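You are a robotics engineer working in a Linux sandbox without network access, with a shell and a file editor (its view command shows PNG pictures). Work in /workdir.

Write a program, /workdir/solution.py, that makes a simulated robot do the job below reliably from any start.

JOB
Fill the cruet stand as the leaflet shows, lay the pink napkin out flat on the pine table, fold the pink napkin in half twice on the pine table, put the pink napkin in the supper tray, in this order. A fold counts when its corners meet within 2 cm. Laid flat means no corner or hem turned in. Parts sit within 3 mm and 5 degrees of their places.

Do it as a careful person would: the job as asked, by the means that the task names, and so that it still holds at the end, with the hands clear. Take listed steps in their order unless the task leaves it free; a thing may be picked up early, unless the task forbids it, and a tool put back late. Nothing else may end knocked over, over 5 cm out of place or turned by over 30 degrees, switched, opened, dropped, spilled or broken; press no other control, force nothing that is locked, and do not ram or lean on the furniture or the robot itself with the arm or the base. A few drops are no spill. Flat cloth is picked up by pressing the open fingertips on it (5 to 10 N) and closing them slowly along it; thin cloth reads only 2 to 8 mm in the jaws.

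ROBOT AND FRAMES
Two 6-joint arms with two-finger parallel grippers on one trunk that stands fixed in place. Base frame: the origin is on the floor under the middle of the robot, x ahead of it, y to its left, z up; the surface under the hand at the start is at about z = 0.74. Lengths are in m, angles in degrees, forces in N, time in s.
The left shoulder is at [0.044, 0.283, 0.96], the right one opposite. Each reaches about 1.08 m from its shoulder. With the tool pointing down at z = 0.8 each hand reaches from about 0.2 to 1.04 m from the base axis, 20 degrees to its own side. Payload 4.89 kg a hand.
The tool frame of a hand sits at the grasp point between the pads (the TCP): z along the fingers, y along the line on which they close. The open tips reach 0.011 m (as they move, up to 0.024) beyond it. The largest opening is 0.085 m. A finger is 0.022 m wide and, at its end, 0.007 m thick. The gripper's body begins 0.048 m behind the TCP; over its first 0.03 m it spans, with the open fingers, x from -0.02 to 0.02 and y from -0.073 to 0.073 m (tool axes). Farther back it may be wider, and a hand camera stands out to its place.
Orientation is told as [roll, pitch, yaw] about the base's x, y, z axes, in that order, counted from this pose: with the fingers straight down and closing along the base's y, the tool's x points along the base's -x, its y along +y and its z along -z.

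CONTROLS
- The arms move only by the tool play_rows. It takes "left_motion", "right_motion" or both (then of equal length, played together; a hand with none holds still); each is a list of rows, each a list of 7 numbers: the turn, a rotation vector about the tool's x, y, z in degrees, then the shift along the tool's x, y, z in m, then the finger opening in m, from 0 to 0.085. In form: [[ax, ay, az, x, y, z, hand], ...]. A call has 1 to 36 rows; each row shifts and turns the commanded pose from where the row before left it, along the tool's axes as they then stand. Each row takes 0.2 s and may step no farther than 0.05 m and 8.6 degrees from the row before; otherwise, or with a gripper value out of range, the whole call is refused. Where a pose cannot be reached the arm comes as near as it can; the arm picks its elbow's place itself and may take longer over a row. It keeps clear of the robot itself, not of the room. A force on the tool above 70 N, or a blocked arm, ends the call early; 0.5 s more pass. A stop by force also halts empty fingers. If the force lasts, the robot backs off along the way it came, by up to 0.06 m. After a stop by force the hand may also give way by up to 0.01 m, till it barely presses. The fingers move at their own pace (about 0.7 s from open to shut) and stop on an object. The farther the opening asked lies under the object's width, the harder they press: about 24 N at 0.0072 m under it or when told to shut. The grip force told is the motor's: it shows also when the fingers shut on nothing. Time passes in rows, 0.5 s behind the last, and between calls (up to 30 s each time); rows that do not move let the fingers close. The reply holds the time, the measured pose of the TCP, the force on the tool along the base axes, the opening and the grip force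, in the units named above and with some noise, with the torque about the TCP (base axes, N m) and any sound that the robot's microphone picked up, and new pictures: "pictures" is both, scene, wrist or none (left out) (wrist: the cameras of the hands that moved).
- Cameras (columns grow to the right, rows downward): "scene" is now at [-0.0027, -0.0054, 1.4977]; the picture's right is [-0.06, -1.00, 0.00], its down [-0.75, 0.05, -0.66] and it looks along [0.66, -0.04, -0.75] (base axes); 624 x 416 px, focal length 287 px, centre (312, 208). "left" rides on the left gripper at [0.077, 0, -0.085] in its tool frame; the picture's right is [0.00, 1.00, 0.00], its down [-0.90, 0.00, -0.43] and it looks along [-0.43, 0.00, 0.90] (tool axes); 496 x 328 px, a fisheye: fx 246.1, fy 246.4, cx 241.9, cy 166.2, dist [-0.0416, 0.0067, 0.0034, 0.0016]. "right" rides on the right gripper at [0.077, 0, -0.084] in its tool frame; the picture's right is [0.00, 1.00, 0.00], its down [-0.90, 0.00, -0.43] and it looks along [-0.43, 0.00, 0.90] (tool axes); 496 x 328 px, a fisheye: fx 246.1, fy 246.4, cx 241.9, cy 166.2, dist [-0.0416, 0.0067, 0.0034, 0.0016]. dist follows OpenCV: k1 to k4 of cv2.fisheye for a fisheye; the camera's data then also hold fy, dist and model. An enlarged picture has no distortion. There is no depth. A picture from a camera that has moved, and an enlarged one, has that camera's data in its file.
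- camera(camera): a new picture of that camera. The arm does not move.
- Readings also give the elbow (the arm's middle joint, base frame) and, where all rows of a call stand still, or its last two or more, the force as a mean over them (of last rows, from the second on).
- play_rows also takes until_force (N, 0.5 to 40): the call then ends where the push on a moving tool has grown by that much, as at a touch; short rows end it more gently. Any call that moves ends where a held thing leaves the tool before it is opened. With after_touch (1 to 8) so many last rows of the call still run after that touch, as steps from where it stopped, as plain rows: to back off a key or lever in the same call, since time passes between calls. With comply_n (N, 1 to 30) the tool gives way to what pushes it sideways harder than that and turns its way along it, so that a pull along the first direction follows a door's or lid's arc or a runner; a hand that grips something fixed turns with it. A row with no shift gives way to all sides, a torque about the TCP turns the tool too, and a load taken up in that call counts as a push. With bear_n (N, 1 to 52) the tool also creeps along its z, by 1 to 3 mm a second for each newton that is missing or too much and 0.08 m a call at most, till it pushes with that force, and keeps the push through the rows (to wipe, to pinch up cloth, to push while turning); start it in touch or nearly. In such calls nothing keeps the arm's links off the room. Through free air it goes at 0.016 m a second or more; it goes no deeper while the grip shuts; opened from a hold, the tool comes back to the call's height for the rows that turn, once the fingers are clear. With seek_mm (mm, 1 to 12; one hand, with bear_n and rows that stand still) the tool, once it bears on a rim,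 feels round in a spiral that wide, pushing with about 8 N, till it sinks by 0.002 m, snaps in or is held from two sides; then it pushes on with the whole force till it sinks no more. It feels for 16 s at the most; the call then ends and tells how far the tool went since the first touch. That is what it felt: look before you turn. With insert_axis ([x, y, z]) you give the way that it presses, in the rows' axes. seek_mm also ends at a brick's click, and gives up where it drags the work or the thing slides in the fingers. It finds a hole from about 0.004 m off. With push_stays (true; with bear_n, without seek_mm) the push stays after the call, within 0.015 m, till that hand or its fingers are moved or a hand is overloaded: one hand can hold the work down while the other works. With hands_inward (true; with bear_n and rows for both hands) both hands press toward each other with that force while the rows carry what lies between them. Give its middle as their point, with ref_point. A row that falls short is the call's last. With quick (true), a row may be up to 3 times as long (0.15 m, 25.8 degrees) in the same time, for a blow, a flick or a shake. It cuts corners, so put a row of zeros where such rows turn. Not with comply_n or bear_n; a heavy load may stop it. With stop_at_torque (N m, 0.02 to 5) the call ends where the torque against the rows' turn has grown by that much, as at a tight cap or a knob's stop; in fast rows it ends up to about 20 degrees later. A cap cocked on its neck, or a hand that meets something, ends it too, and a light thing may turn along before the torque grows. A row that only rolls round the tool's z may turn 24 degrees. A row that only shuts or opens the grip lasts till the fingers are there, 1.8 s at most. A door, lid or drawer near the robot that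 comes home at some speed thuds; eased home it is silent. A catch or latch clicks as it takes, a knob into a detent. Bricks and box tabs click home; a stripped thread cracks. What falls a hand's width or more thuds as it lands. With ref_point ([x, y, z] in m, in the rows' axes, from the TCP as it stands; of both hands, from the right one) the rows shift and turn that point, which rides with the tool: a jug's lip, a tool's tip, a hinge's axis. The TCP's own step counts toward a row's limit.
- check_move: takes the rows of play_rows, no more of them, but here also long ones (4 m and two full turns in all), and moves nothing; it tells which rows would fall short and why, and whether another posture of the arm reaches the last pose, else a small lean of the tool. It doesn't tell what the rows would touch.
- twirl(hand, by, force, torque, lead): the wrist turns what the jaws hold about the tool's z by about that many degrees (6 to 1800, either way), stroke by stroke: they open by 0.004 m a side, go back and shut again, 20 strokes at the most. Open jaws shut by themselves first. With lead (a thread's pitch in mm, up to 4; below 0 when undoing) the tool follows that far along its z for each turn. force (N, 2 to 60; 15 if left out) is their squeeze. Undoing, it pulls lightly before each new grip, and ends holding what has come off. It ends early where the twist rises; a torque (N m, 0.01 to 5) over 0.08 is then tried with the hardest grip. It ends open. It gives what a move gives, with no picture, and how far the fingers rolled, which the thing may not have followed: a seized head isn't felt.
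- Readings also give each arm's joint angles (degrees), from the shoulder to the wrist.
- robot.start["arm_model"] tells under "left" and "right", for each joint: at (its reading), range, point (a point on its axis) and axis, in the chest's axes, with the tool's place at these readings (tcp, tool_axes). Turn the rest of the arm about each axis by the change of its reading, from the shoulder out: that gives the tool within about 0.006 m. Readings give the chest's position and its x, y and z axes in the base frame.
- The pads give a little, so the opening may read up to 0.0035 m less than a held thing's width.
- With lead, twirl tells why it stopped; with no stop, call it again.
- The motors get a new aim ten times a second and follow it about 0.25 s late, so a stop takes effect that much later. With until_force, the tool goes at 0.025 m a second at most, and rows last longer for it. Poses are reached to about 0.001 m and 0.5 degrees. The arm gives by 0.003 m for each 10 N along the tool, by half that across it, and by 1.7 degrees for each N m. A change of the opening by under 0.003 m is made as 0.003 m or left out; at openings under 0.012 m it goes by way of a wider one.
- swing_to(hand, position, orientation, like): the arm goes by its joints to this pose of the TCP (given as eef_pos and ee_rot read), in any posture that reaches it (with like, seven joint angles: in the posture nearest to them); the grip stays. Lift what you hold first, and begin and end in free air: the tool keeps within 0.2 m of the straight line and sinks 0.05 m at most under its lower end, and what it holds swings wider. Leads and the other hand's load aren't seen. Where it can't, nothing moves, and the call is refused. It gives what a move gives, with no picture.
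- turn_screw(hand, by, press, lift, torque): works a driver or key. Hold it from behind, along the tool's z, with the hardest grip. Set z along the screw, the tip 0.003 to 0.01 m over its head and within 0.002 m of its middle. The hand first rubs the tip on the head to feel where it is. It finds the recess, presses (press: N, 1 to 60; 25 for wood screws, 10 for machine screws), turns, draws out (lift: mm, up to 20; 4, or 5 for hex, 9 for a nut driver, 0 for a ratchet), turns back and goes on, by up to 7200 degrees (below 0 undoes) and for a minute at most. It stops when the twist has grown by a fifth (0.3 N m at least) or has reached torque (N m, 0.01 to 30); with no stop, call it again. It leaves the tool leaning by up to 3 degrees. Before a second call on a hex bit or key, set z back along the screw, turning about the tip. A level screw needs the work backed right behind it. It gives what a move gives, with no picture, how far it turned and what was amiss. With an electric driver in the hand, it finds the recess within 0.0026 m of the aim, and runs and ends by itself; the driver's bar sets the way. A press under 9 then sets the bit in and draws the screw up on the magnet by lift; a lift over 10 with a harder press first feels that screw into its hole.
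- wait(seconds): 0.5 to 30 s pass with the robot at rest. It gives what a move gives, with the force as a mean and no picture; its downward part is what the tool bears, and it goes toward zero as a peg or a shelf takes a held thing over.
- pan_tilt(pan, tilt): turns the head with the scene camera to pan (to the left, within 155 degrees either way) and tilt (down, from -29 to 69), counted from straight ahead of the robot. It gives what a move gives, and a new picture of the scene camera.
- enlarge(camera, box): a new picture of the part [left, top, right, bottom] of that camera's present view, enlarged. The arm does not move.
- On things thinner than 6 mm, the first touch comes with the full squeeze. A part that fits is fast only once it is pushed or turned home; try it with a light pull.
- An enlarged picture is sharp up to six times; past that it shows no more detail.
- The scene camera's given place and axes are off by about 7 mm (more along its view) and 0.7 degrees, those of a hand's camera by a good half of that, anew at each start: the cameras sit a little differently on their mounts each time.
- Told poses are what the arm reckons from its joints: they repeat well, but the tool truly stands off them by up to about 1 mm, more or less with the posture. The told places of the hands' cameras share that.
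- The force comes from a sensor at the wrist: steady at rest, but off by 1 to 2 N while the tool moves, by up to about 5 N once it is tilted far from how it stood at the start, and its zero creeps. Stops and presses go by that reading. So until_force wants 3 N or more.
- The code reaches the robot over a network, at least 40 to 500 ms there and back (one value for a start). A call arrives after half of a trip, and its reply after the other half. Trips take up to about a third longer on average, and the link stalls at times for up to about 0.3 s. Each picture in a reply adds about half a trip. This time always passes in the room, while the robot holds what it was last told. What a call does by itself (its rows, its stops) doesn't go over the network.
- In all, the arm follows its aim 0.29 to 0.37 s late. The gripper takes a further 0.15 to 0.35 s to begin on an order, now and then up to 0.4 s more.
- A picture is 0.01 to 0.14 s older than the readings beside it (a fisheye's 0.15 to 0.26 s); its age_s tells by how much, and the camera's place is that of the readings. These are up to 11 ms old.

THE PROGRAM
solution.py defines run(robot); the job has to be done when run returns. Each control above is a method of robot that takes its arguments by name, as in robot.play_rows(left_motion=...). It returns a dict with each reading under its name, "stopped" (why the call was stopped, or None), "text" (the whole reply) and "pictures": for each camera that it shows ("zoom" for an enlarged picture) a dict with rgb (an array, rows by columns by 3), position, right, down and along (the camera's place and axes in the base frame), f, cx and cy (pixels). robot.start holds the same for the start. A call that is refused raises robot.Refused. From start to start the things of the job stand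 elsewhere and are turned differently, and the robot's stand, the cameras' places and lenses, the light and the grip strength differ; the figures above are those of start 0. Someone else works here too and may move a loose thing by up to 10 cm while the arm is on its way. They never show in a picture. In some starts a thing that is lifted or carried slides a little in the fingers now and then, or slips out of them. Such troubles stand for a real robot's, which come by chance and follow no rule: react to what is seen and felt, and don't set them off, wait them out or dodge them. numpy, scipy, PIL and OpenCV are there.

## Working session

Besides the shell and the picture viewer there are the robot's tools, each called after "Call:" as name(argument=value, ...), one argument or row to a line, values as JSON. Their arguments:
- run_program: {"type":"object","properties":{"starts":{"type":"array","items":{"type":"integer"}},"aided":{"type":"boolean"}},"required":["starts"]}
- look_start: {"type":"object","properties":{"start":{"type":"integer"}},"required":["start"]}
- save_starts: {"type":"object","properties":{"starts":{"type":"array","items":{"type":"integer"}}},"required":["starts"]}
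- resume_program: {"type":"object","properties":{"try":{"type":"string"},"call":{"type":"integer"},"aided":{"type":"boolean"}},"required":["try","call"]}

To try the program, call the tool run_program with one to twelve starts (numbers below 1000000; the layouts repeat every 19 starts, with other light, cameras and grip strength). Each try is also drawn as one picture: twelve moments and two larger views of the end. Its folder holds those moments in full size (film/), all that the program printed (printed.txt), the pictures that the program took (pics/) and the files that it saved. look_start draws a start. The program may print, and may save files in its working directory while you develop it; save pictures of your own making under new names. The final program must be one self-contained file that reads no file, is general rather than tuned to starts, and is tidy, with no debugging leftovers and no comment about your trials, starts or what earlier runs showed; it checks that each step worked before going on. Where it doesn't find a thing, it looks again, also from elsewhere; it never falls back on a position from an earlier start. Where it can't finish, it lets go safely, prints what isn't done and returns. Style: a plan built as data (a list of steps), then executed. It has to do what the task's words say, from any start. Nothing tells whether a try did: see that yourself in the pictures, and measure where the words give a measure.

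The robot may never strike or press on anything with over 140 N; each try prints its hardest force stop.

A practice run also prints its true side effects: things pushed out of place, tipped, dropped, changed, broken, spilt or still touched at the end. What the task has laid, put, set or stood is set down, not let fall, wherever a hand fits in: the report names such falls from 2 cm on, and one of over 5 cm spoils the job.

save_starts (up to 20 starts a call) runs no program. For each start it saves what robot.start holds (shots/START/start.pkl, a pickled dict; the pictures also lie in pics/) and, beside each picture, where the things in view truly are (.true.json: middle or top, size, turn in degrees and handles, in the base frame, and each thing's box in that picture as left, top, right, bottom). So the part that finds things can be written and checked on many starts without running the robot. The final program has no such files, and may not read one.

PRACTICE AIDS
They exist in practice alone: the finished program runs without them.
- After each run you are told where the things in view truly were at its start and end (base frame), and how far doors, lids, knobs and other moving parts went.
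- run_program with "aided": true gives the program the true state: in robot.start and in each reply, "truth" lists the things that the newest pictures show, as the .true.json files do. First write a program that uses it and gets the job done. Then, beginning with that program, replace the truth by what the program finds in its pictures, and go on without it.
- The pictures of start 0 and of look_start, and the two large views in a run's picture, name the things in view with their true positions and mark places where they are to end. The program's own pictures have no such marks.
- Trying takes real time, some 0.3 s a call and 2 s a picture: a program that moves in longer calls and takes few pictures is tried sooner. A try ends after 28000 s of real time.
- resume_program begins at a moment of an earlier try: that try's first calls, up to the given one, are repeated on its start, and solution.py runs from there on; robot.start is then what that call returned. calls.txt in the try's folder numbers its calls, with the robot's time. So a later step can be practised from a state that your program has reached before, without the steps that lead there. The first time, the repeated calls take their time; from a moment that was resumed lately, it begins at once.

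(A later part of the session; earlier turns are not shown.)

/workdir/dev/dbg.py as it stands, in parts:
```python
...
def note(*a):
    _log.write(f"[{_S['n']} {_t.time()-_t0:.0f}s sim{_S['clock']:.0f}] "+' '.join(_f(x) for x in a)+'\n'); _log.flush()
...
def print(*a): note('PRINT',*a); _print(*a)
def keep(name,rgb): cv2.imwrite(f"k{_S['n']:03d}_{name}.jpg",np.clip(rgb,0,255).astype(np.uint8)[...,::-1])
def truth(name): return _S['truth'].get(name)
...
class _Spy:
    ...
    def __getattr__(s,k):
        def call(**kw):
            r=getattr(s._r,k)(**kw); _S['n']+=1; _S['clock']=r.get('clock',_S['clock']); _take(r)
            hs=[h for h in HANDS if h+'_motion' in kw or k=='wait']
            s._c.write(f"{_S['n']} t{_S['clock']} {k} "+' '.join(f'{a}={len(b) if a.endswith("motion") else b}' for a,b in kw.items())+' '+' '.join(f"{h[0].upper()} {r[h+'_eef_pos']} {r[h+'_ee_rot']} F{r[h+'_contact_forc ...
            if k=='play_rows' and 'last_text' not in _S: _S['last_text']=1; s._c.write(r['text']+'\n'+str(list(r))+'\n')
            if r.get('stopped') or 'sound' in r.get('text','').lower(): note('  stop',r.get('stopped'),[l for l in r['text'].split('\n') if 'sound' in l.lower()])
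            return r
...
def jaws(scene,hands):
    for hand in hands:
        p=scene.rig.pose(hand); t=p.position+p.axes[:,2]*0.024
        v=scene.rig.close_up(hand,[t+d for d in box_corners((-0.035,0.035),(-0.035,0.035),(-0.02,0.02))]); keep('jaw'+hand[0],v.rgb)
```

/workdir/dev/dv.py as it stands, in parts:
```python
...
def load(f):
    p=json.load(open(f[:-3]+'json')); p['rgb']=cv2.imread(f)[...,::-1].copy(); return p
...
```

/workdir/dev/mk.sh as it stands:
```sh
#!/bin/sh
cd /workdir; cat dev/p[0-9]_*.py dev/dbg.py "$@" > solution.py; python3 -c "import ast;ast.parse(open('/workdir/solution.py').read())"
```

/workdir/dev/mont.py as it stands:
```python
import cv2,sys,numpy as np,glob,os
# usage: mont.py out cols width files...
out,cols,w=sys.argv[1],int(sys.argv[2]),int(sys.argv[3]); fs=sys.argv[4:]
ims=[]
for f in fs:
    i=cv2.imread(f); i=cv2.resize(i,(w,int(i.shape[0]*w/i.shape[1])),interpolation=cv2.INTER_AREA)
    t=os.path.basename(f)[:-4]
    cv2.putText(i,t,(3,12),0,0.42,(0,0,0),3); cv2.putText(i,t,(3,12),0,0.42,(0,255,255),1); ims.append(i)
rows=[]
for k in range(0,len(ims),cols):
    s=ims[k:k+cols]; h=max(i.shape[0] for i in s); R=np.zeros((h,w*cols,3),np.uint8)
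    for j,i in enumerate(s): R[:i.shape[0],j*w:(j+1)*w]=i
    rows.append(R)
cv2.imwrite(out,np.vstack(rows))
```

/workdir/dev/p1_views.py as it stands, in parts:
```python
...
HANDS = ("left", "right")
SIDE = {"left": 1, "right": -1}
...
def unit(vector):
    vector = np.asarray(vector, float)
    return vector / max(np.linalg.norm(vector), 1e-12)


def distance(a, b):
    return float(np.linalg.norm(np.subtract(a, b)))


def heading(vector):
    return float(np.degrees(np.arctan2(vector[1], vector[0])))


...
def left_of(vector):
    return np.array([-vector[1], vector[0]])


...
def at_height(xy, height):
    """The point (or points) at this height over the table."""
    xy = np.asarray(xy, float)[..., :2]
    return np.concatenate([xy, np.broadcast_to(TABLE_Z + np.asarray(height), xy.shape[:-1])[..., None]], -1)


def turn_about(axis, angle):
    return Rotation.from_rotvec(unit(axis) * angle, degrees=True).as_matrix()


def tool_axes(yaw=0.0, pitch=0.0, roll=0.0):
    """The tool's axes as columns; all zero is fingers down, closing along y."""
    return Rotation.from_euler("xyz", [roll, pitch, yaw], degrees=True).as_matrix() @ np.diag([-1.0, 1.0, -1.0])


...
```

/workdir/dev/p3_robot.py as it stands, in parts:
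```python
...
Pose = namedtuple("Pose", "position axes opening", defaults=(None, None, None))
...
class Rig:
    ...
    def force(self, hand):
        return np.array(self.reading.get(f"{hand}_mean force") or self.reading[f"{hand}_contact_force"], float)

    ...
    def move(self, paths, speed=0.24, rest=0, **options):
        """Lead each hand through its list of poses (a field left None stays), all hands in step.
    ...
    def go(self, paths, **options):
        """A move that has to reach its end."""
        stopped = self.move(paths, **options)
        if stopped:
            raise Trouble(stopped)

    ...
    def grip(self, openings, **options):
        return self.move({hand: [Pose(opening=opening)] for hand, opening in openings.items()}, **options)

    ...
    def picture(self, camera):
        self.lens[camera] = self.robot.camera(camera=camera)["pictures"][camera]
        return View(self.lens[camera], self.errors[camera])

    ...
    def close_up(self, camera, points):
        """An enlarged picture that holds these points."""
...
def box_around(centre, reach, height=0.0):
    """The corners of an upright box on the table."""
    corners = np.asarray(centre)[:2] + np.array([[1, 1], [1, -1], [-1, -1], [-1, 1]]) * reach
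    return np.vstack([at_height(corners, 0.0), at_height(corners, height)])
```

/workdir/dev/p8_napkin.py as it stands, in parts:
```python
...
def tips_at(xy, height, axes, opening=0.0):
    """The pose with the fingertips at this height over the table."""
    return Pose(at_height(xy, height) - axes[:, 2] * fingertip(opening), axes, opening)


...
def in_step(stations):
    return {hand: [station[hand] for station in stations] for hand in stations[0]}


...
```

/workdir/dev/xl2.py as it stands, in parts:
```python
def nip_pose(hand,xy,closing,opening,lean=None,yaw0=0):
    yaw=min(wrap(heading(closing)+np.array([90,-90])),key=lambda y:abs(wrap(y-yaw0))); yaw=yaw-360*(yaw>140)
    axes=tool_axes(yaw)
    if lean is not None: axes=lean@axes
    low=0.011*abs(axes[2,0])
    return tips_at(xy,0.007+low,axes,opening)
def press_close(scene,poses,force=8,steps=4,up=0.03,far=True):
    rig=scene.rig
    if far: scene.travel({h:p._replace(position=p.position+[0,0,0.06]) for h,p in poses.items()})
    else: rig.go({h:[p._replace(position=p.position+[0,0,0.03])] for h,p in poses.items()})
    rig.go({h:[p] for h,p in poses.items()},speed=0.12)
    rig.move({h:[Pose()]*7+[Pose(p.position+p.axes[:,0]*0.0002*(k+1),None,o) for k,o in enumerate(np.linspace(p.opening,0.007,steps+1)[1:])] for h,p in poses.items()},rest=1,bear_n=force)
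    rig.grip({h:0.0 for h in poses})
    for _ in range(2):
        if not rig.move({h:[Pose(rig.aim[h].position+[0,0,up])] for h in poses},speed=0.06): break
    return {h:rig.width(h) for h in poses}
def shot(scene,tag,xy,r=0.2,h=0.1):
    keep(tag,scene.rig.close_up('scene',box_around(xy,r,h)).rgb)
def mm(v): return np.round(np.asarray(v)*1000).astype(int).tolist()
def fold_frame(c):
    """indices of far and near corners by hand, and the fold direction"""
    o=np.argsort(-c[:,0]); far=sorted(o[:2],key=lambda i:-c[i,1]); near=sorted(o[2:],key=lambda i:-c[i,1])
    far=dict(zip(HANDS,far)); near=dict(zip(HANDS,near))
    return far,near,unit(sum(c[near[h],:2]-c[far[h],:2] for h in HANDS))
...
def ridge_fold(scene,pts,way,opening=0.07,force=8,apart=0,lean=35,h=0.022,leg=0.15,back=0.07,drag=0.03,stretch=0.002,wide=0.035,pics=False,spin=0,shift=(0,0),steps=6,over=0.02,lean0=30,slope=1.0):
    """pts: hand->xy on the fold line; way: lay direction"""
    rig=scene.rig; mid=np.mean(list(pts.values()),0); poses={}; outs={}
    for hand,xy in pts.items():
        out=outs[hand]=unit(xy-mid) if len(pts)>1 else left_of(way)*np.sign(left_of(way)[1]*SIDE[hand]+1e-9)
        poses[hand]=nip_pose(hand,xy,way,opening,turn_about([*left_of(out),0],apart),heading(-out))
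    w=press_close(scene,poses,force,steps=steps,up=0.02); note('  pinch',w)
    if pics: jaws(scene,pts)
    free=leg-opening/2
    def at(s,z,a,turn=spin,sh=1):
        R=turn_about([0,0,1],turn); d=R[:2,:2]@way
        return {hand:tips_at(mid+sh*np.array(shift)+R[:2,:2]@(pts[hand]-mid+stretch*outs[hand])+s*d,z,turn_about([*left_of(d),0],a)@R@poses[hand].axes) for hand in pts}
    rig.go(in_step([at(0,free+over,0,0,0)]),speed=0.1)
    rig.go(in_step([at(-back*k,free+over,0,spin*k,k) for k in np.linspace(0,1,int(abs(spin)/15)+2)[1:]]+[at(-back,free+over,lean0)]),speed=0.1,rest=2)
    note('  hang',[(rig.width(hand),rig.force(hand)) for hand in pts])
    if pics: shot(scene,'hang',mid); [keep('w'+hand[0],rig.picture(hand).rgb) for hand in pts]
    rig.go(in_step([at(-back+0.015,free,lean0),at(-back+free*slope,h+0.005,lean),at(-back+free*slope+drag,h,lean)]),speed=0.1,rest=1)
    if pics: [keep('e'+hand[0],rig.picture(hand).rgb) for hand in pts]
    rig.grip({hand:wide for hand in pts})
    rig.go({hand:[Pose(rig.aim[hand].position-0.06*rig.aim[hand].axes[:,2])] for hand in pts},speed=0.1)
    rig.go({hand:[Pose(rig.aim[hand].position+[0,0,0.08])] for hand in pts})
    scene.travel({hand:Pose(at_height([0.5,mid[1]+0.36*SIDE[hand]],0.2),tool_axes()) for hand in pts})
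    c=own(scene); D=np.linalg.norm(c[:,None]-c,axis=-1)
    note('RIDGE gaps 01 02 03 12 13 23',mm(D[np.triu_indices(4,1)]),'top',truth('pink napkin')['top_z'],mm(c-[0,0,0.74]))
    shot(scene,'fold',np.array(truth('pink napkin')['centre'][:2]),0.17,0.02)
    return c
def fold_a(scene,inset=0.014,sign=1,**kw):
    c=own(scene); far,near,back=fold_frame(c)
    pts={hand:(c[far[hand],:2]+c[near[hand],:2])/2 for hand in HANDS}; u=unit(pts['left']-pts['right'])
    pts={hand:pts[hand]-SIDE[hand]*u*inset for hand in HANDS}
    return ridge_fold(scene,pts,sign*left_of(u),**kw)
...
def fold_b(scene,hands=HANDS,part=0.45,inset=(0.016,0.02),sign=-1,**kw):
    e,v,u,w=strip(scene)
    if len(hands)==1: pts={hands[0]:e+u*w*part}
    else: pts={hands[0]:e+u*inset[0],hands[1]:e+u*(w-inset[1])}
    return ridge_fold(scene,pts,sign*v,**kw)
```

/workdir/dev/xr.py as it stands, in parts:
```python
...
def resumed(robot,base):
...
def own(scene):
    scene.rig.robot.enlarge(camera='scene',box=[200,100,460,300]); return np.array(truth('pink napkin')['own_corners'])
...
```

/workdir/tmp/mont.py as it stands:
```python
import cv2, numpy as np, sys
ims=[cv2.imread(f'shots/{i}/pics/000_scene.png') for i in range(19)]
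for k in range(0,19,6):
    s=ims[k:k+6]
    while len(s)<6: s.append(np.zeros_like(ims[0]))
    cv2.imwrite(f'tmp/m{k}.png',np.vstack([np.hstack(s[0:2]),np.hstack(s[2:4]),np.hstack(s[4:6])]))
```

```bash
cd /workdir && cut -c1-250 runs/027_start21/moves.txt | grep -v "^[a-zA-Z\[]" | sed -n 7,24p; grep -v "^[a-zA-Z\[]" runs/028_start21/moves.txt | cut -c1-200 | sed -n 7,20p; nproc
```

```text
7 t283.7 play_rows left_motion=26 right_motion=26 L [0.6515, 0.0341, 0.8252] [0.0, -18.4, -167.5] F[1.3, -0.1, 0.8] w0.0703 g0.0 R [0.5442, 0.0112, 0.8267] [0.2, -18.1, 12.5] F[0.8, 0.1, -1.5] w0.0701 g0.0 
8 t285.1 play_rows left_motion=3 right_motion=3 L [0.6517, 0.0339, 0.7654] [0.1, -18.4, -167.5] F[1.0, 0.9, 0.6] w0.0703 g0.1 R [0.5446, 0.0113, 0.7668] [0.2, -18.1, 12.5] F[0.8, -0.1, -0.5] w0.0701 g0.0 
9 t292.6 play_rows left_motion=14 right_motion=14 bear_n=8 L [0.6524, 0.0337, 0.7678] [0.1, -18.4, -167.3] F[-0.5, -0.8, 7.3] w0.0065 g4.3 R [0.5446, 0.0121, 0.7675] [0.4, -18.6, 12.4] F[2.1, 1.8, 7.4] w0.006 g4.3 
10 t294.1 play_rows left_motion=1 right_motion=1 L [0.6525, 0.0336, 0.7682] [0.2, -18.4, -167.4] F[-0.3, 1.2, 7.6] w0.0024 g44.0 R [0.5451, 0.012, 0.7675] [0.7, -18.4, 12.3] F[0.6, 0.9, 9.6] w0.0031 g43.8 
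11 t295.2 play_rows left_motion=2 right_motion=2 L [0.652, 0.0342, 0.7841] [0.1, -18.4, -167.3] F[-0.3, 0.0, -0.1] w0.0024 g43.0 R [0.5447, 0.0109, 0.7823] [0.4, -18.1, 12.3] F[1.0, 0.2, -1.8] w0.0031 g43.9 
12 t295.2 enlarge camera=left box=[152, 122, 335, 279]  
13 t295.2 enlarge camera=right box=[177, 115, 352, 269]  
14 t297.5 play_rows left_motion=6 right_motion=6 L [0.652, 0.0349, 0.8947] [-0.1, -18.1, -167.6] F[-2.2, -0.5, -0.5] w0.0024 g44.1 R [0.5437, 0.0098, 0.8943] [0.0, -17.9, 12.4] F[4.7, 0.4, -2.2] w0.0031 g44.4 
15 t301.8 play_rows left_motion=18 right_motion=18 L [0.5092, 0.0806, 0.8931] [-25.9, -16.7, -84.0] F[1.3, -4.8, 0.0] w0.0024 g44.0 R [0.506, -0.0319, 0.8929] [26.4, -16.2, 80.1] F[0.3, 4.8, 0.3] w0.0029 g44.1 
16 t301.8 enlarge camera=scene box=[253, 136, 398, 259]  
17 t301.8 camera camera=left  
18 t301.8 camera camera=right  
19 t305.8 play_rows left_motion=14 right_motion=14 L [0.6898, 0.0756, 0.7797] [-31.3, -15.9, -82.4] F[1.0, -4.9, -0.4] w0.0024 g44.0 R [0.6862, -0.0366, 0.7779] [31.6, -15.5, 78.8] F[-0.3, 5.3, 0.7] w0.0029 g43.9 
20 t305.8 camera camera=left  
21 t305.8 camera camera=right  
22 t308.0 play_rows left_motion=1 right_motion=1 L [0.6898, 0.0754, 0.78] [-31.2, -16.0, -82.3] F[1.8, 0.0, -0.4] w0.0355 g0.0 R [0.6859, -0.0369, 0.7783] [31.6, -15.6, 78.8] F[0.2, 0.2, 0.2] w0.0348 g0.0 
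23 t309.3 play_rows left_motion=3 right_motion=3 L [0.7198, 0.0942, 0.8291] [-31.1, -15.5, -82.3] F[1.1, 0.3, -1.1] w0.0355 g0.1 R [0.7149, -0.0579, 0.8264] [31.4, -15.1, 78.8] F[0.2, 0.4, 0.3] w0.0348 g0.1 
24 t310.4 play_rows left_motion=2 right_motion=2 L [0.7194, 0.0941, 0.9086] [-31.0, -15.5, -82.4] F[1.1, 0.7, -0.7] w0.0355 g0.1 R [0.7157, -0.058, 0.9054] [31.5, -15.0, 79.1] F[-0.2, 0.6, 0.1] w0.0348 g0.1 
7 t280.7 play_rows right_motion=10 R [0.6503, 0.035, 0.7669] [0.4, -0.2, 12.4] F[0.8, 0.0, -0.3] w0.06 g0.0 
8 t280.7 enlarge camera=scene box=[200, 100, 460, 300]  
9 t293.4 play_rows right_motion=14 bear_n=28 R [0.6518, 0.0366, 0.7652] [0.5, -0.6, 12.3] F[0.6, 1.0, 27.1] w0.0151 g2.4 
10 t293.4 enlarge camera=scene box=[200, 100, 460, 300]  
11 t314.8 play_rows right_motion=7 bear_n=28 R [0.6502, 0.0345, 0.7547] [0.2, -0.6, 12.3] F[0.7, -1.2, 7.2] w0.0631 g2.0 
12 t315.8 play_rows right_motion=1 R [0.6494, 0.0332, 0.7916] [0.2, -0.4, 12.3] F[0.3, -0.2, -0.5] w0.0595 g0.0 
13 t315.8 enlarge camera=scene box=[200, 100, 460, 300]  
14 t317.0 play_rows right_motion=2 R [0.6493, 0.0333, 0.7622] [-0.2, 0.4, 12.3] F[0.4, -0.5, 0.2] w0.0595 g0.1 
15 t317.0 enlarge camera=scene box=[200, 100, 460, 300]  
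16 t321.9 play_rows right_motion=14 bear_n=16 R [0.6504, 0.0343, 0.766] [0.2, -0.2, 12.3] F[0.9, 0.5, 16.5] w0.0137 g2.5 
17 t321.9 enlarge camera=scene box=[200, 100, 460, 300]  
18 t329.8 play_rows right_motion=7 bear_n=16 R [0.6487, 0.0337, 0.7595] [0.1, 0.0, 12.3] F[-1.0, -1.9, 15.3] w0.0624 g4.8 
19 t330.7 play_rows right_motion=1 R [0.6481, 0.0336, 0.787] [0.2, 0.5, 12.3] F[0.3, -0.3, -0.9] w0.0605 g0.1 stopped in row 1 (right hand): the held thing left the tool; the commanded pose is now the
2
```

```bash
cd /workdir && python3 - <<'EOF'
s=open('dev/xl2.py').read()
s=s.replace("""    rig.move({h:[Pose()]*7+[Pose(p.position+p.axes[:,0]*0.0002*(k+1),None,o) for k,o in enumerate(np.linspace(p.opening,0.007,steps+1)[1:])] for h,p in poses.items()},rest=1,bear_n=force)
    rig.grip({h:0.0 for h in poses})
""","""    rig.move({h:[Pose()]*6 for h in poses},bear_n=force)
    note('  press',[(rig.force(h)[2],round(float(np.array(rig.reading[h+'_moment'])@p.axes[:,0])/(p.opening/2+0.003),1)) for h,p in poses.items()])
    c0=own(scene)
    rig.move({h:[Pose()]+[Pose(rig.aim[h].position+p.axes[:,0]*0.0002*(k+1),None,o) for k,o in enumerate(np.linspace(p.opening,0.007,steps+1)[1:])] for h,p in poses.items()},rest=1,bear_n=force)
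    rig.grip({h:0.0 for h in poses})
    y=list(poses.values())[0].axes[:2,1]; note('  drawn',mm((own(scene)-c0)[:,:2]@y))
""")
s=s.replace("if pics: jaws(scene,pts)\n    free","free").replace("    if pics: [keep('e'+hand[0],rig.picture(hand).rgb) for hand in pts]\n","")
s=s.replace("    if pics: shot(scene,'hang',mid);","    note('  hanging',mm(own(scene)-[0,0,0.74]))\n    if pics: shot(scene,'hang',mid);")
s=s.replace("    rig.grip({hand:wide for hand in pts})","    note('  laid',mm(own(scene)-[0,0,0.74]))\n    rig.grip({hand:wide for hand in pts})")
open('dev/xl2.py','w').write(s)
EOF
cat > dev/x6.py <<'EOF'
def _run(robot):
    scene=resumed(robot,'015_start21'); rig=scene.rig
    fold_a(scene,pics=True,opening=0.05,force=18,inset=0.016,stretch=0.003,lean0=20,lean=40,slope=1.1)
    fold_b(scene,pics=True,opening=0.06,force=20,apart=15,stretch=-0.001,spin=76,sign=-1,lean0=35,lean=35,slope=1.3,inset=(0.018,0.022),shift=(-0.03,0))
EOF
sh dev/mk.sh dev/xr.py dev/xl2.py dev/x6.py
```

```text
(no output)
```

Call:
resume_program(
  try="015_start21",
  call=120,
  aided=true,
)

```text
start 21: the program ran to its end; ended at 303 s after 44 calls; force stops 0; side effects: supper napkin is still touched; picture: runs/029_start21/film.png
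truly, at the start (base frame, m): cruet stand middle [0.713, 0.416, 0.779], turned 89.0 degrees; salt pot middle [0.601, 0.253, 0.773], turned -48.0 degrees; pepper pot middle [0.54, 0.557, 0.773], turned -32.0 degrees; vinegar bottle middle [0.464, 0.532, 0.789], turned -45.0 degrees; oil bottle middle [0.41, 0.429, 0.789], turned -55.0 degrees; mustard pot middle [0.421, 0.288, 0.761], turned 2.0 degrees; mustard lid middle [0.604, 0.429, 0.753], turned -136.0 degrees; pink napkin middle [0.521, 0.106, 0.76], its own corners [[0.56, 0.167, 0.741], [0.575, 0.041, 0.743], [0.431, 0.024, 0.741], [0.403, 0.149, 0.741]], 25% lying open; pine table top [0.7, 0.08, 0.74], turned -90.0 degrees; supper tray top [0.682, -0.296, 0.744], turned -73.0 degrees
truly, at the end (base frame, m): cruet stand middle [0.713, 0.416, 0.779], turned 89.0 degrees; salt pot middle [0.601, 0.253, 0.773], turned -48.0 degrees; pepper pot middle [0.54, 0.557, 0.773], turned -32.0 degrees; vinegar bottle middle [0.464, 0.532, 0.789], turned -45.0 degrees; mustard pot middle [0.42, 0.289, 0.761], turned 2.0 degrees; pink napkin middle [0.607, 0.008, 0.75], its own corners [[0.536, 0.088, 0.741], [0.566, 0.059, 0.757], [0.569, 0.005, 0.741], [0.531, 0.053, 0.748]], 26% lying open; pine table top [0.7, 0.08, 0.74], turned -90.0 degrees; supper tray top [0.682, -0.296, 0.744], turned -73.0 degrees; supper tray middle [0.682, -0.296, 0.749], turned -73.0 degrees; cruet leaflet middle [0.944, 0.25, 0.873], turned -90.0 degrees
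CRASH
```

```bash
cd /workdir; cat runs/029_start21/log.txt | cut -c1-220; python3 dev/mont.py /tmp/m.png 4 400 $(ls runs/029_start21/k*.jpg | grep -v "cloth\|jaw")
```

```text
[0 0s sim0] cwd /workdir/runs/029_start21
[8 21s sim240]   press [(np.float64(15.53), 5.3), (np.float64(15.15), -12.6)]
[12 58s sim250]   drawn [-13, -18, 20, 16]
[13 64s sim252]   pinch {'left': 0.0019, 'right': 0.0019}
[15 81s sim257]   hang [(0.0019, array([ 0.71, -3.2 ,  0.52])), (0.0019, array([ 0.21,  2.49, -1.14]))]
[16 82s sim257]   hanging [[650, 197, 6], [712, -99, 11], [697, -113, 5], [643, 182, 1]]
[21 105s sim261]   laid [[610, 186, 3], [693, -110, 1], [670, -119, 1], [612, 170, 4]]
[26 119s sim269] RIDGE gaps 01 02 03 12 13 23 [308, 312, 17, 24, 291, 295] top 0.755 [[609, 187, 3], [691, -110, 1], [669, -119, 1], [612, 170, 4]]
[29 122s sim269] CLOTH area 0.5452 open 0.51 top 0.755 [[0.609, 0.187, 0.743], [0.691, -0.11, 0.741], [0.669, -0.119, 0.741], [0.612, 0.17, 0.744]]
[29 122s sim269]   strip -0.01423 0.1426
[32 139s sim279]   press [(np.float64(18.43), 7.4), (np.float64(16.23), -0.3)]
[36 185s sim290]   drawn [27, -22, -23, 22]
[37 192s sim292]   pinch {'left': 0.012, 'right': 0.0024}
[39 225s sim299]   hang [(0.0101, array([ 1.27,  0.66, -0.21])), (0.0024, array([-0.48, -0.21,  1.01]))]
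[40 226s sim299]   hanging [[508, 92, 8], [505, 70, 9], [550, 11, 1], [530, 61, 5]]
[44 261s sim303] CRASH Traceback (most recent call last):
  File "solution.py", line 1483, in run
    try: _run(_Spy(robot))
         ~~~~^^^^^^^^^^^^^
  File "solution.py", line 1640, in _run
    fold_b(scene,pics=True,opening=0.06,force=20,apart=15,stretch=-0.001,spin=76,sign=-1,lean0=35,lean=35,slope=1.3,inset=(0.018,0.022),shift=(-0.03,0))
    ~~~~~~^^^^^^^^^^^^^^^^^^^^^^^^^^^^^^^^^^^^^^^^^^^^^^^^^^^^^^^^^^^^^^^^^^^^^^^^^^^^^^^^^^^^^^^^^^^^^^^^^^^^^^^^^^^^^^^^^^^^^^^^^^^^^^^^^^^^^^^^^^^^^^
  File "solution.py", line 1636, in fold_b
    return ridge_fold(scene,pts,sign*v,**kw)
  File "solution.py", line 1610, in ridge_fold
    rig.go(in_step([at(-back+0.015,free,lean0),at(-back+free*slope,h+0.005,lean),at(-back+free*slope+drag,h,lean)]),speed=0.1,rest=1)
    ~~~~~~^^^^^^^^^^^^^^^^^^^^^^^^^^^^^^^^^^^^^^^^^^^^^^^^^^^^^^^^^^^^^^^^^^^^^^^^^^^^^^^^^^^^^^^^^^^^^^^^^^^^^^^^^^^^^^^^^^^^^^^^^^^
  File "solution.py", line 360, in go
    raise Trouble(stopped)
<run_path>.Trouble: the right hand fell short

[44 261s sim303] END
```

View /tmp/m.png

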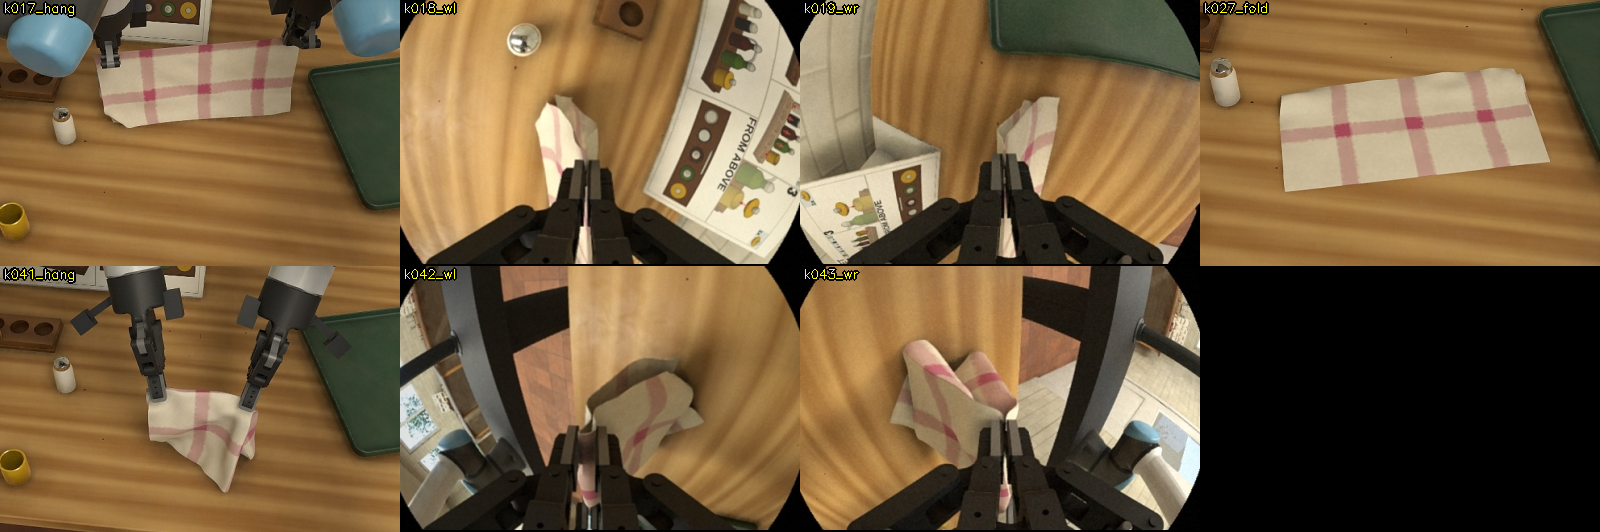

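```bash
cd /workdir && python3 - <<'EOF'
import glob,re,numpy as np,ast
for f in sorted(glob.glob('runs/0*/log.txt')):
    out=[]
    for l in open(f):
        m=re.search(r'CLOTH area (\S+) open (\S+) top (\S+) (\[\[.*\]\])',l)
        if m and m.group(2)!='None' and float(m.group(2))>=0.96:
            c=np.array(ast.literal_eval(m.group(4)))
            out.append((np.round(1000*np.linalg.norm(c-np.roll(c,1,0),axis=1)).astype(int).tolist(),round(1000*np.linalg.norm(c[0]-c[2])),round(1000*np.linalg.norm(c[1]-c[3]))))
    if out: print(f,out[:4])
EOF
python3 - <<'EOF'
import json,glob
for s in range(19):
    t=json.load(open(glob.glob(f'/workdir/shots/{s}/pics/*scene*.true.json')[0])); t=t['things'] if isinstance(t,dict) else t
    d={x['name']:x for x in t}; tb=d['pine table']; tr=d['supper tray']; st=d['cruet stand']; n=d['pink napkin']
    print(s,'edge',round(tb['top'][0]-0.34,3),'ty',tb['top'][1],tb['yaw'],'tray',tr['top'][:2],tr['yaw'],'stand',st['centre'][:2],st['yaw'],'nap',n['centre'][:2])
EOF
```

```text
runs/015_start21/log.txt [([297, 300, 305, 301], 429, 422), ([302, 302, 307, 302], 437, 420), ([270, 296, 306, 301], 409, 419), ([299, 303, 294, 295], 424, 418)]
runs/016_start21/log.txt [([304, 292, 269, 299], 429, 393)]
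runs/016_start78/log.txt [([295, 300, 300, 288], 420, 416)]
runs/016_start97/log.txt [([300, 301, 306, 284], 422, 420)]Traceback (most recent call last):
  File "<stdin>", line 5, in <module>
KeyError: 'top'
```

```bash
cd /workdir && python3 - <<'EOF'
import json,glob
for s in range(19):
    t=json.load(open(glob.glob(f'/workdir/shots/{s}/pics/*scene*.true.json')[0])); t=t['things'] if isinstance(t,dict) else t
    d={}
    for x in t: d.setdefault(x['name'],{}).update(x)
    tb=d['pine table']; tr=d['supper tray']; st=d['cruet stand']; n=d['pink napkin']
    print(s,'edge',round(tb['top'][0]-0.34,3),'ty',tb['top'][1],tb['yaw'],'tray',(tr.get('top') or tr['centre'])[:2],tr['yaw'],'stand',st['centre'][:2],st['yaw'],'nap',n['centre'][:2])
EOF
python3 dev/mont.py /tmp/m.png 2 760 runs/029_start21/k042_wl.jpg runs/029_start21/film/05*.png
```

```text
0 edge 0.46 ty -0.07 -90.0 tray [0.721, -0.388] -106.0 stand [0.801, 0.15] 98.0 nap [0.659, -0.098]
1 edge 0.46 ty -0.02 -90.0 tray [0.634, -0.378] -89.0 stand [0.809, 0.396] -73.0 nap [0.683, -0.03]
2 edge 0.36 ty 0.08 -90.0 tray [0.681, -0.297] -73.0 stand [0.713, 0.416] 89.0 nap [0.521, 0.106]
3 edge 0.46 ty 0.03 -90.0 tray [0.765, -0.349] -72.0 stand [0.678, 0.243] -39.0 nap [0.675, -0.011]
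4 edge 0.41 ty 0.03 -90.0 tray [0.707, -0.247] -99.0 stand [0.784, 0.389] -109.0 nap [0.556, 0.035]
5 edge 0.36 ty -0.07 -90.0 tray [0.573, -0.448] -95.0 stand [0.718, 0.204] -103.0 nap [0.533, -0.117]
6 edge 0.41 ty 0.08 -90.0 tray [0.627, -0.288] -67.0 stand [0.635, 0.605] -177.0 nap [0.563, 0.046]
7 edge 0.51 ty -0.07 -90.0 tray [0.787, -0.4] -89.0 stand [0.867, 0.292] -78.0 nap [0.721, -0.087]
8 edge 0.46 ty -0.07 -90.0 tray [0.732, -0.38] -107.0 stand [0.857, 0.245] 88.0 nap [0.667, -0.105]
9 edge 0.46 ty -0.02 -90.0 tray [0.772, -0.305] -81.0 stand [0.822, 0.24] 71.0 nap [0.692, -0.046]
10 edge 0.41 ty -0.07 -90.0 tray [0.736, -0.369] -69.0 stand [0.786, 0.172] -93.0 nap [0.618, -0.11]
11 edge 0.46 ty 0.03 -90.0 tray [0.69, -0.359] -109.0 stand [0.73, 0.506] 11.0 nap [0.678, 0.022]
12 edge 0.46 ty 0.08 -90.0 tray [0.64, -0.259] -90.0 stand [0.866, 0.33] -87.0 nap [0.632, 0.04]
13 edge 0.41 ty -0.07 -90.0 tray [0.714, -0.387] -94.0 stand [0.74, 0.368] 32.0 nap [0.629, -0.057]
14 edge 0.46 ty 0.03 -90.0 tray [0.741, -0.358] -108.0 stand [0.832, 0.41] -97.0 nap [0.682, -0.047]
15 edge 0.51 ty -0.07 -90.0 tray [0.792, -0.404] -110.0 stand [0.847, 0.229] 65.0 nap [0.69, -0.058]
16 edge 0.41 ty -0.07 -90.0 tray [0.749, -0.44] -110.0 stand [0.623, 0.09] 20.0 nap [0.647, -0.103]
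17 edge 0.41 ty 0.03 -90.0 tray [0.664, -0.344] -89.0 stand [0.754, 0.204] 78.0 nap [0.576, -0.026]
18 edge 0.51 ty 0.03 -90.0 tray [0.854, -0.25] -67.0 stand [0.808, 0.457] 102.0 nap [0.75, -0.007]
```

View /tmp/m.png

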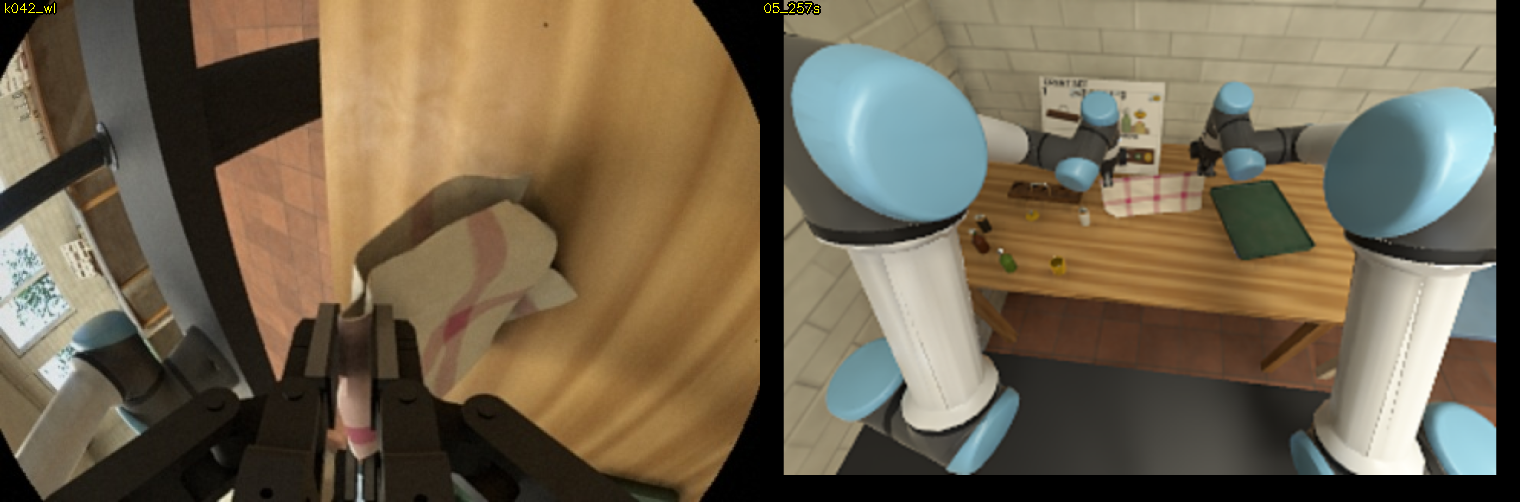

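```bash
cd /workdir && cat >> dev/xl2.py <<'EOF'
def checked(rig,paths):
    mo={}
    for hand,ps in paths.items():
        b=rig.aim[hand]; mo[hand+'_motion']=rows=[]
        for p in ps:
            rows.append([float(v) for v in (*Rotation.from_matrix(b.axes.T@p.axes).as_rotvec(degrees=True),*(b.axes.T@(p.position-b.position)),p.opening or 0.04)]); b=p
    return rig.robot.check_move(**mo)
def gaps(scene,tag):
    c=own(scene); D=np.linalg.norm(c[:,None]-c,axis=-1)
    note(tag,'gaps 01 02 03 12 13 23',mm(D[np.triu_indices(4,1)]),'top',truth('pink napkin')['top_z'],'open',truth('pink napkin')['lies_open'],mm(c-[0,0,0.74])); return c
def ridge_edge(scene,xe,y,opening=0.05,force=14,inset=0.016,over=0.02,lean=25,stretch=0.003,leg=0.131,pics=False):
    rig=scene.rig; c=own(scene); far,near,back=fold_frame(c)
    pts={hand:(c[far[hand],:2]+c[near[hand],:2])/2 for hand in HANDS}; u=unit(pts['left']-pts['right']); mid=np.mean(list(pts.values()),0)
    pts={hand:pts[hand]-SIDE[hand]*u*inset for hand in HANDS}; span=distance(*pts.values())+2*stretch
    poses={hand:nip_pose(hand,pts[hand],left_of(u),opening,None,heading(-u*SIDE[hand])) for hand in HANDS}
    note('  pinch',press_close(scene,poses,force,steps=6,up=0.02))
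    def at(x,z,a=0): return {hand:tips_at([x,y+SIDE[hand]*span/2],z,turn_about([0,1,0],a)@tool_axes(-90*SIDE[hand])) for hand in HANDS}
    rig.go({hand:[Pose(at_height(pts[hand],0.16))] for hand in HANDS},speed=0.12)
    rig.go(in_step([at(xe+0.05,0.165),at(xe-0.02,0.16),at(xe-0.02,0.11)]),speed=0.12,rest=1)
    note('  hanging',mm(own(scene)-[0,0,0.74]))
    end=xe+leg-over
    rig.go(in_step([at(xe+0.05,0.085,lean/2),at(end-0.02,0.04,lean),at(end,0.018,lean)]),speed=0.1,rest=1)
    rig.grip({hand:0.035 for hand in HANDS})
    rig.go({hand:[Pose(rig.aim[hand].position-0.06*rig.aim[hand].axes[:,2])] for hand in HANDS},speed=0.1)
    rig.go({hand:[Pose(at_height([0.5,y+0.3*SIDE[hand]],0.16),tool_axes(-90*SIDE[hand]))] for hand in HANDS})
    c=gaps(scene,'EDGE1'); shot(scene,'fold',[xe+0.06,y],0.17,0.02); return c
EOF
cat > dev/x6.py <<'EOF'
def _run(robot):
    scene=resumed(robot,'015_start21'); rig=scene.rig; xe=0.36
    c=ridge_edge(scene,xe,0.02)
    for hand in HANDS:
        for tilt in (20,30,40,50,60):
            for yaw in (-90,90):
                r=checked(rig,{hand:[tips_at([xe+0.05,0.02+0.14*SIDE[hand]],0.1,tool_axes(yaw)),tips_at([xe,0.02+0.14*SIDE[hand]],0.0,turn_about([0,1,0],-tilt)@tool_axes(yaw),0.05)]})
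                note(hand,tilt,yaw,r['text'][:200].replace('\n',' '))
    note(list(r))
    for hand in HANDS:
        rig.go({hand:[tips_at([xe-0.02,0.02+0.2*SIDE[hand]],0.03,tool_axes(-90*SIDE[hand]),0.085)]}); keep('side'+hand[0],rig.picture(hand).rgb)
        keep('z'+hand[0],rig.close_up(hand,box_around([xe,0.02+0.13*SIDE[hand]],0.04,-0.03)).rgb)
        rig.go({hand:[Pose(at_height([0.5,0.02+0.3*SIDE[hand]],0.16))]})
EOF
sh dev/mk.sh dev/xr.py dev/xl2.py dev/x6.py
```

```text
(no output)
```

Call:
resume_program(
  try="015_start21",
  call=120,
  aided=true,
)

```text
start 21: the program ran to its end; ended at 261 s after 23 calls; force stops 0; side effects: none; picture: runs/030_start21/film.png
truly, at the start (base frame, m): cruet stand middle [0.713, 0.416, 0.779], turned 89.0 degrees; salt pot middle [0.601, 0.253, 0.773], turned -48.0 degrees; pepper pot middle [0.54, 0.557, 0.773], turned -32.0 degrees; vinegar bottle middle [0.464, 0.532, 0.789], turned -45.0 degrees; oil bottle middle [0.41, 0.429, 0.789], turned -55.0 degrees; mustard pot middle [0.421, 0.288, 0.761], turned 2.0 degrees; mustard lid middle [0.604, 0.429, 0.753], turned -136.0 degrees; pink napkin middle [0.521, 0.106, 0.76], its own corners [[0.56, 0.167, 0.741], [0.575, 0.041, 0.743], [0.431, 0.024, 0.741], [0.403, 0.149, 0.741]], 25% lying open; pine table top [0.7, 0.08, 0.74], turned -90.0 degrees; supper tray top [0.682, -0.296, 0.744], turned -73.0 degrees
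truly, at the end (base frame, m): cruet stand middle [0.713, 0.416, 0.779], turned 89.0 degrees; salt pot middle [0.601, 0.253, 0.773], turned -48.0 degrees; pepper pot middle [0.54, 0.557, 0.773], turned -32.0 degrees; vinegar bottle middle [0.464, 0.532, 0.789], turned -45.0 degrees; oil bottle middle [0.41, 0.429, 0.789], turned -55.0 degrees; mustard pot middle [0.42, 0.289, 0.761], turned 2.0 degrees; mustard lid middle [0.604, 0.429, 0.753], turned -136.0 degrees; pink napkin middle [0.409, 0.02, 0.741], its own corners [[0.333, 0.174, 0.737], [0.342, -0.133, 0.748], [0.34, -0.137, 0.754], [0.337, 0.166, 0.739]], 50% lying open; pine table top [0.7, 0.08, 0.74], turned -90.0 degrees; supper tray top [0.682, -0.296, 0.744], turned -73.0 degrees; supper tray middle [0.682, -0.296, 0.749], turned -73.0 degrees; cruet leaflet middle [0.944, 0.25, 0.873], turned -90.0 degrees
CRASH
```

```bash
cd /workdir; cat runs/030_start21/log.txt | cut -c1-260; python3 dev/mont.py /tmp/m.png 3 520 $(ls runs/030_start21/k*.jpg | grep -v "cloth\|jaw")
```

```text
[0 0s sim0] cwd /workdir/runs/030_start21
[8 23s sim240]   press [(np.float64(11.0), 4.9), (np.float64(12.24), -9.1)]
[12 52s sim246]   drawn [-16, -18, 21, 18]
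[13 58s sim247]   pinch {'left': 0.0019, 'right': 0.0019}
[16 88s sim253]   hanging [[336, 175, -31], [336, -126, -29], [331, -135, -33], [337, 168, -30]]
[21 122s sim261] EDGE1 gaps 01 02 03 12 13 23 [307, 312, 9, 7, 299, 303] top 0.754 open 0.5 [[333, 174, -3], [342, -133, 8], [340, -137, 14], [337, 166, -1]]
[23 123s sim261] CRASH Traceback (most recent call last):
  File "solution.py", line 1483, in run
    try: _run(_Spy(robot))
         ~~~~^^^^^^^^^^^^^
  File "solution.py", line 1669, in _run
    r=checked(rig,{hand:[tips_at([xe+0.05,0.02+0.14*SIDE[hand]],0.1,tool_axes(yaw)),tips_at([xe,0.02+0.14*SIDE[hand]],0.0,turn_about([0,1,0],-tilt)@tool_axes(yaw),0.05)]})
  File "solution.py", line 1643, in checked
    return rig.robot.check_move(**mo)
           ~~~~~~~~~~~~~~~~~~~~^^^^^^
  File "solution.py", line 1473, in call
    s._c.write(f"{_S['n']} t{_S['clock']} {k} "+' '.join(f'{a}={len(b) if a.endswith("motion") else b}' for a,b in kw.items())+' '+' '.join(f"{h[0].upper()} {r[h+'_eef_pos']} {r[h+'_ee_rot']} F{r[h+'_contact_force']} w{r[h+'_gripper_width']} g{r[h+'_grip_force
                                                                                                                                   ~~~~~~~~^^^^^^^^^^^^^^^^^^^^^^^^^^^^^^^^^^^^^^^^^^^^^^^^^^^^^^^^^^^^^^^^^^^^^^^^^^^^^^^^^^^^^^^^^^^^^^^^^^^^^^^^^^^^^^^^^^^^^^^^^
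  File "solution.py", line 1473, in <genexpr>
    s._c.write(f"{_S['n']} t{_S['clock']} {k} "+' '.join(f'{a}={len(b) if a.endswith("motion") else b}' for a,b in kw.items())+' '+' '.join(f"{h[0].upper()} {r[h+'_eef_pos']} {r[h+'_ee_rot']} F{r[h+'_contact_force']} w{r[h+'_gripper_width']} g{r[h+'_grip_force
                                                                                                                                                              ~^^^^^^^^^^^^^^
KeyError: 'left_eef_pos'

[23 123s sim261] END
```

View /tmp/m.png

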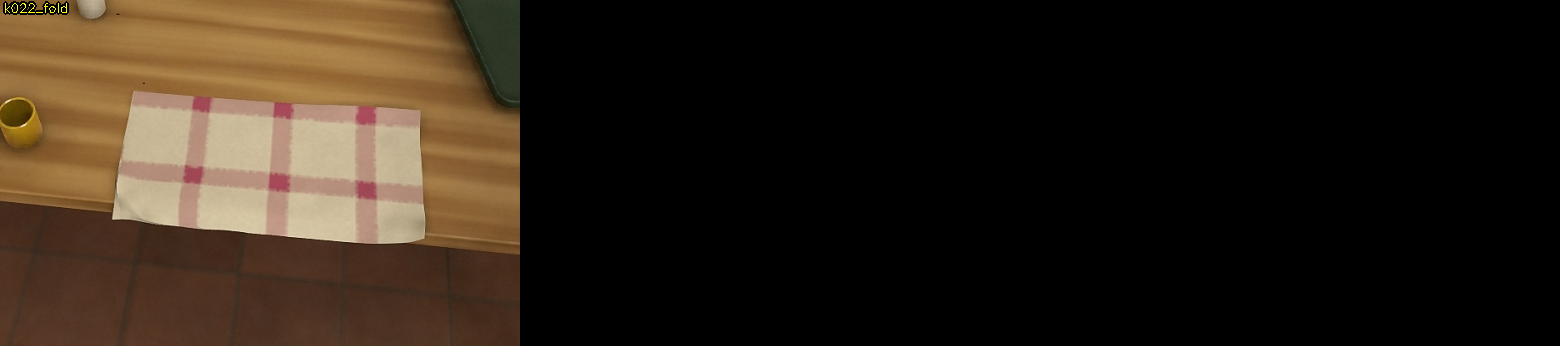

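```bash
cd /workdir && python3 - <<'EOF'
s=open('dev/dbg.py').read()
s=s.replace("hs=[h for h in HANDS if h+'_motion' in kw or k=='wait']","hs=[h for h in HANDS if h+'_motion' in kw or k=='wait'] if k!='check_move' else []")
open('dev/dbg.py','w').write(s)
EOF
cat >> dev/xl2.py <<'EOF'
def lean_axes(yaw,side,apart):
    """side: body leans towards +y; apart: body leans towards +x"""
    return turn_about([1,0,0],-side)@turn_about([0,1,0],apart)@tool_axes(yaw)
EOF
cat > dev/x6.py <<'EOF'
def _run(robot):
    scene=resumed(robot,'015_start21'); rig=scene.rig; y0=0.02
    first=True
    for xe in (0.36,0.51):
      for nearh in HANDS:
        farh=HANDS[nearh=='left']
        for s in (1,-1):
            res=[]
            for tn,tf in ((0,25),(10,15),(10,25),(20,15),(20,25)):
                P={nearh:[tips_at([xe-0.1,y0+0.25*SIDE[nearh]],0.15,lean_axes(0,0,-tn))],farh:[tips_at([xe+0.2,y0+0.25*SIDE[farh]],0.15,lean_axes(-179,0,tf))]}
                for part,z,ln,lf in ((1,0.05,35,0),(1,0.0,35,0),(0.5,0.08,15,-10),(0,0.13,0,-20),(-0.5,0.08,-15,-30),(-1,0.02,-25,-35)):
                    P[nearh].append(tips_at([xe-0.013,y0+s*part*0.135],z,lean_axes(0,s*ln,-tn)))
                    P[farh].append(tips_at([xe+0.105,y0+s*part*0.125],z,lean_axes(-179,s*lf,tf)))
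                r=checked(rig,P)
                if first: note(r); first=False
                res.append(f'{tn},{tf}: '+r['text'][:110].replace('\n',' '))
            note(xe,'near',nearh,'from',s,*['\n      '+x for x in res])
EOF
sh dev/mk.sh dev/xr.py dev/xl2.py dev/x6.py
```

```text
(no output)
```

Call:
resume_program(
  try="030_start21",
  call=142,
  aided=true,
)

```text
start 21: the program ran to its end; ended at 267 s after 44 calls; force stops 0; side effects: none; picture: runs/031_start21/film.png
truly, at the start (base frame, m): cruet stand middle [0.713, 0.416, 0.779], turned 89.0 degrees; salt pot middle [0.601, 0.253, 0.773], turned -48.0 degrees; pepper pot middle [0.54, 0.557, 0.773], turned -32.0 degrees; vinegar bottle middle [0.464, 0.532, 0.789], turned -45.0 degrees; oil bottle middle [0.41, 0.429, 0.789], turned -55.0 degrees; mustard pot middle [0.421, 0.288, 0.761], turned 2.0 degrees; mustard lid middle [0.604, 0.429, 0.753], turned -136.0 degrees; pink napkin middle [0.521, 0.106, 0.76], its own corners [[0.56, 0.167, 0.741], [0.575, 0.041, 0.743], [0.431, 0.024, 0.741], [0.403, 0.149, 0.741]], 25% lying open; pine table top [0.7, 0.08, 0.74], turned -90.0 degrees; supper tray top [0.682, -0.296, 0.744], turned -73.0 degrees
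truly, at the end (base frame, m): cruet stand middle [0.713, 0.416, 0.779], turned 89.0 degrees; salt pot middle [0.601, 0.253, 0.773], turned -48.0 degrees; pepper pot middle [0.54, 0.557, 0.773], turned -32.0 degrees; vinegar bottle middle [0.464, 0.532, 0.789], turned -45.0 degrees; oil bottle middle [0.41, 0.429, 0.789], turned -55.0 degrees; mustard pot middle [0.42, 0.289, 0.761], turned 2.0 degrees; mustard lid middle [0.604, 0.429, 0.753], turned -136.0 degrees; pink napkin middle [0.409, 0.02, 0.741], its own corners [[0.333, 0.174, 0.737], [0.342, -0.133, 0.748], [0.34, -0.137, 0.754], [0.337, 0.166, 0.739]], 50% lying open; pine table top [0.7, 0.08, 0.74], turned -90.0 degrees; supper tray top [0.682, -0.296, 0.744], turned -73.0 degrees; supper tray middle [0.682, -0.296, 0.749], turned -73.0 degrees; cruet leaflet middle [0.944, 0.25, 0.873], turned -90.0 degrees
```

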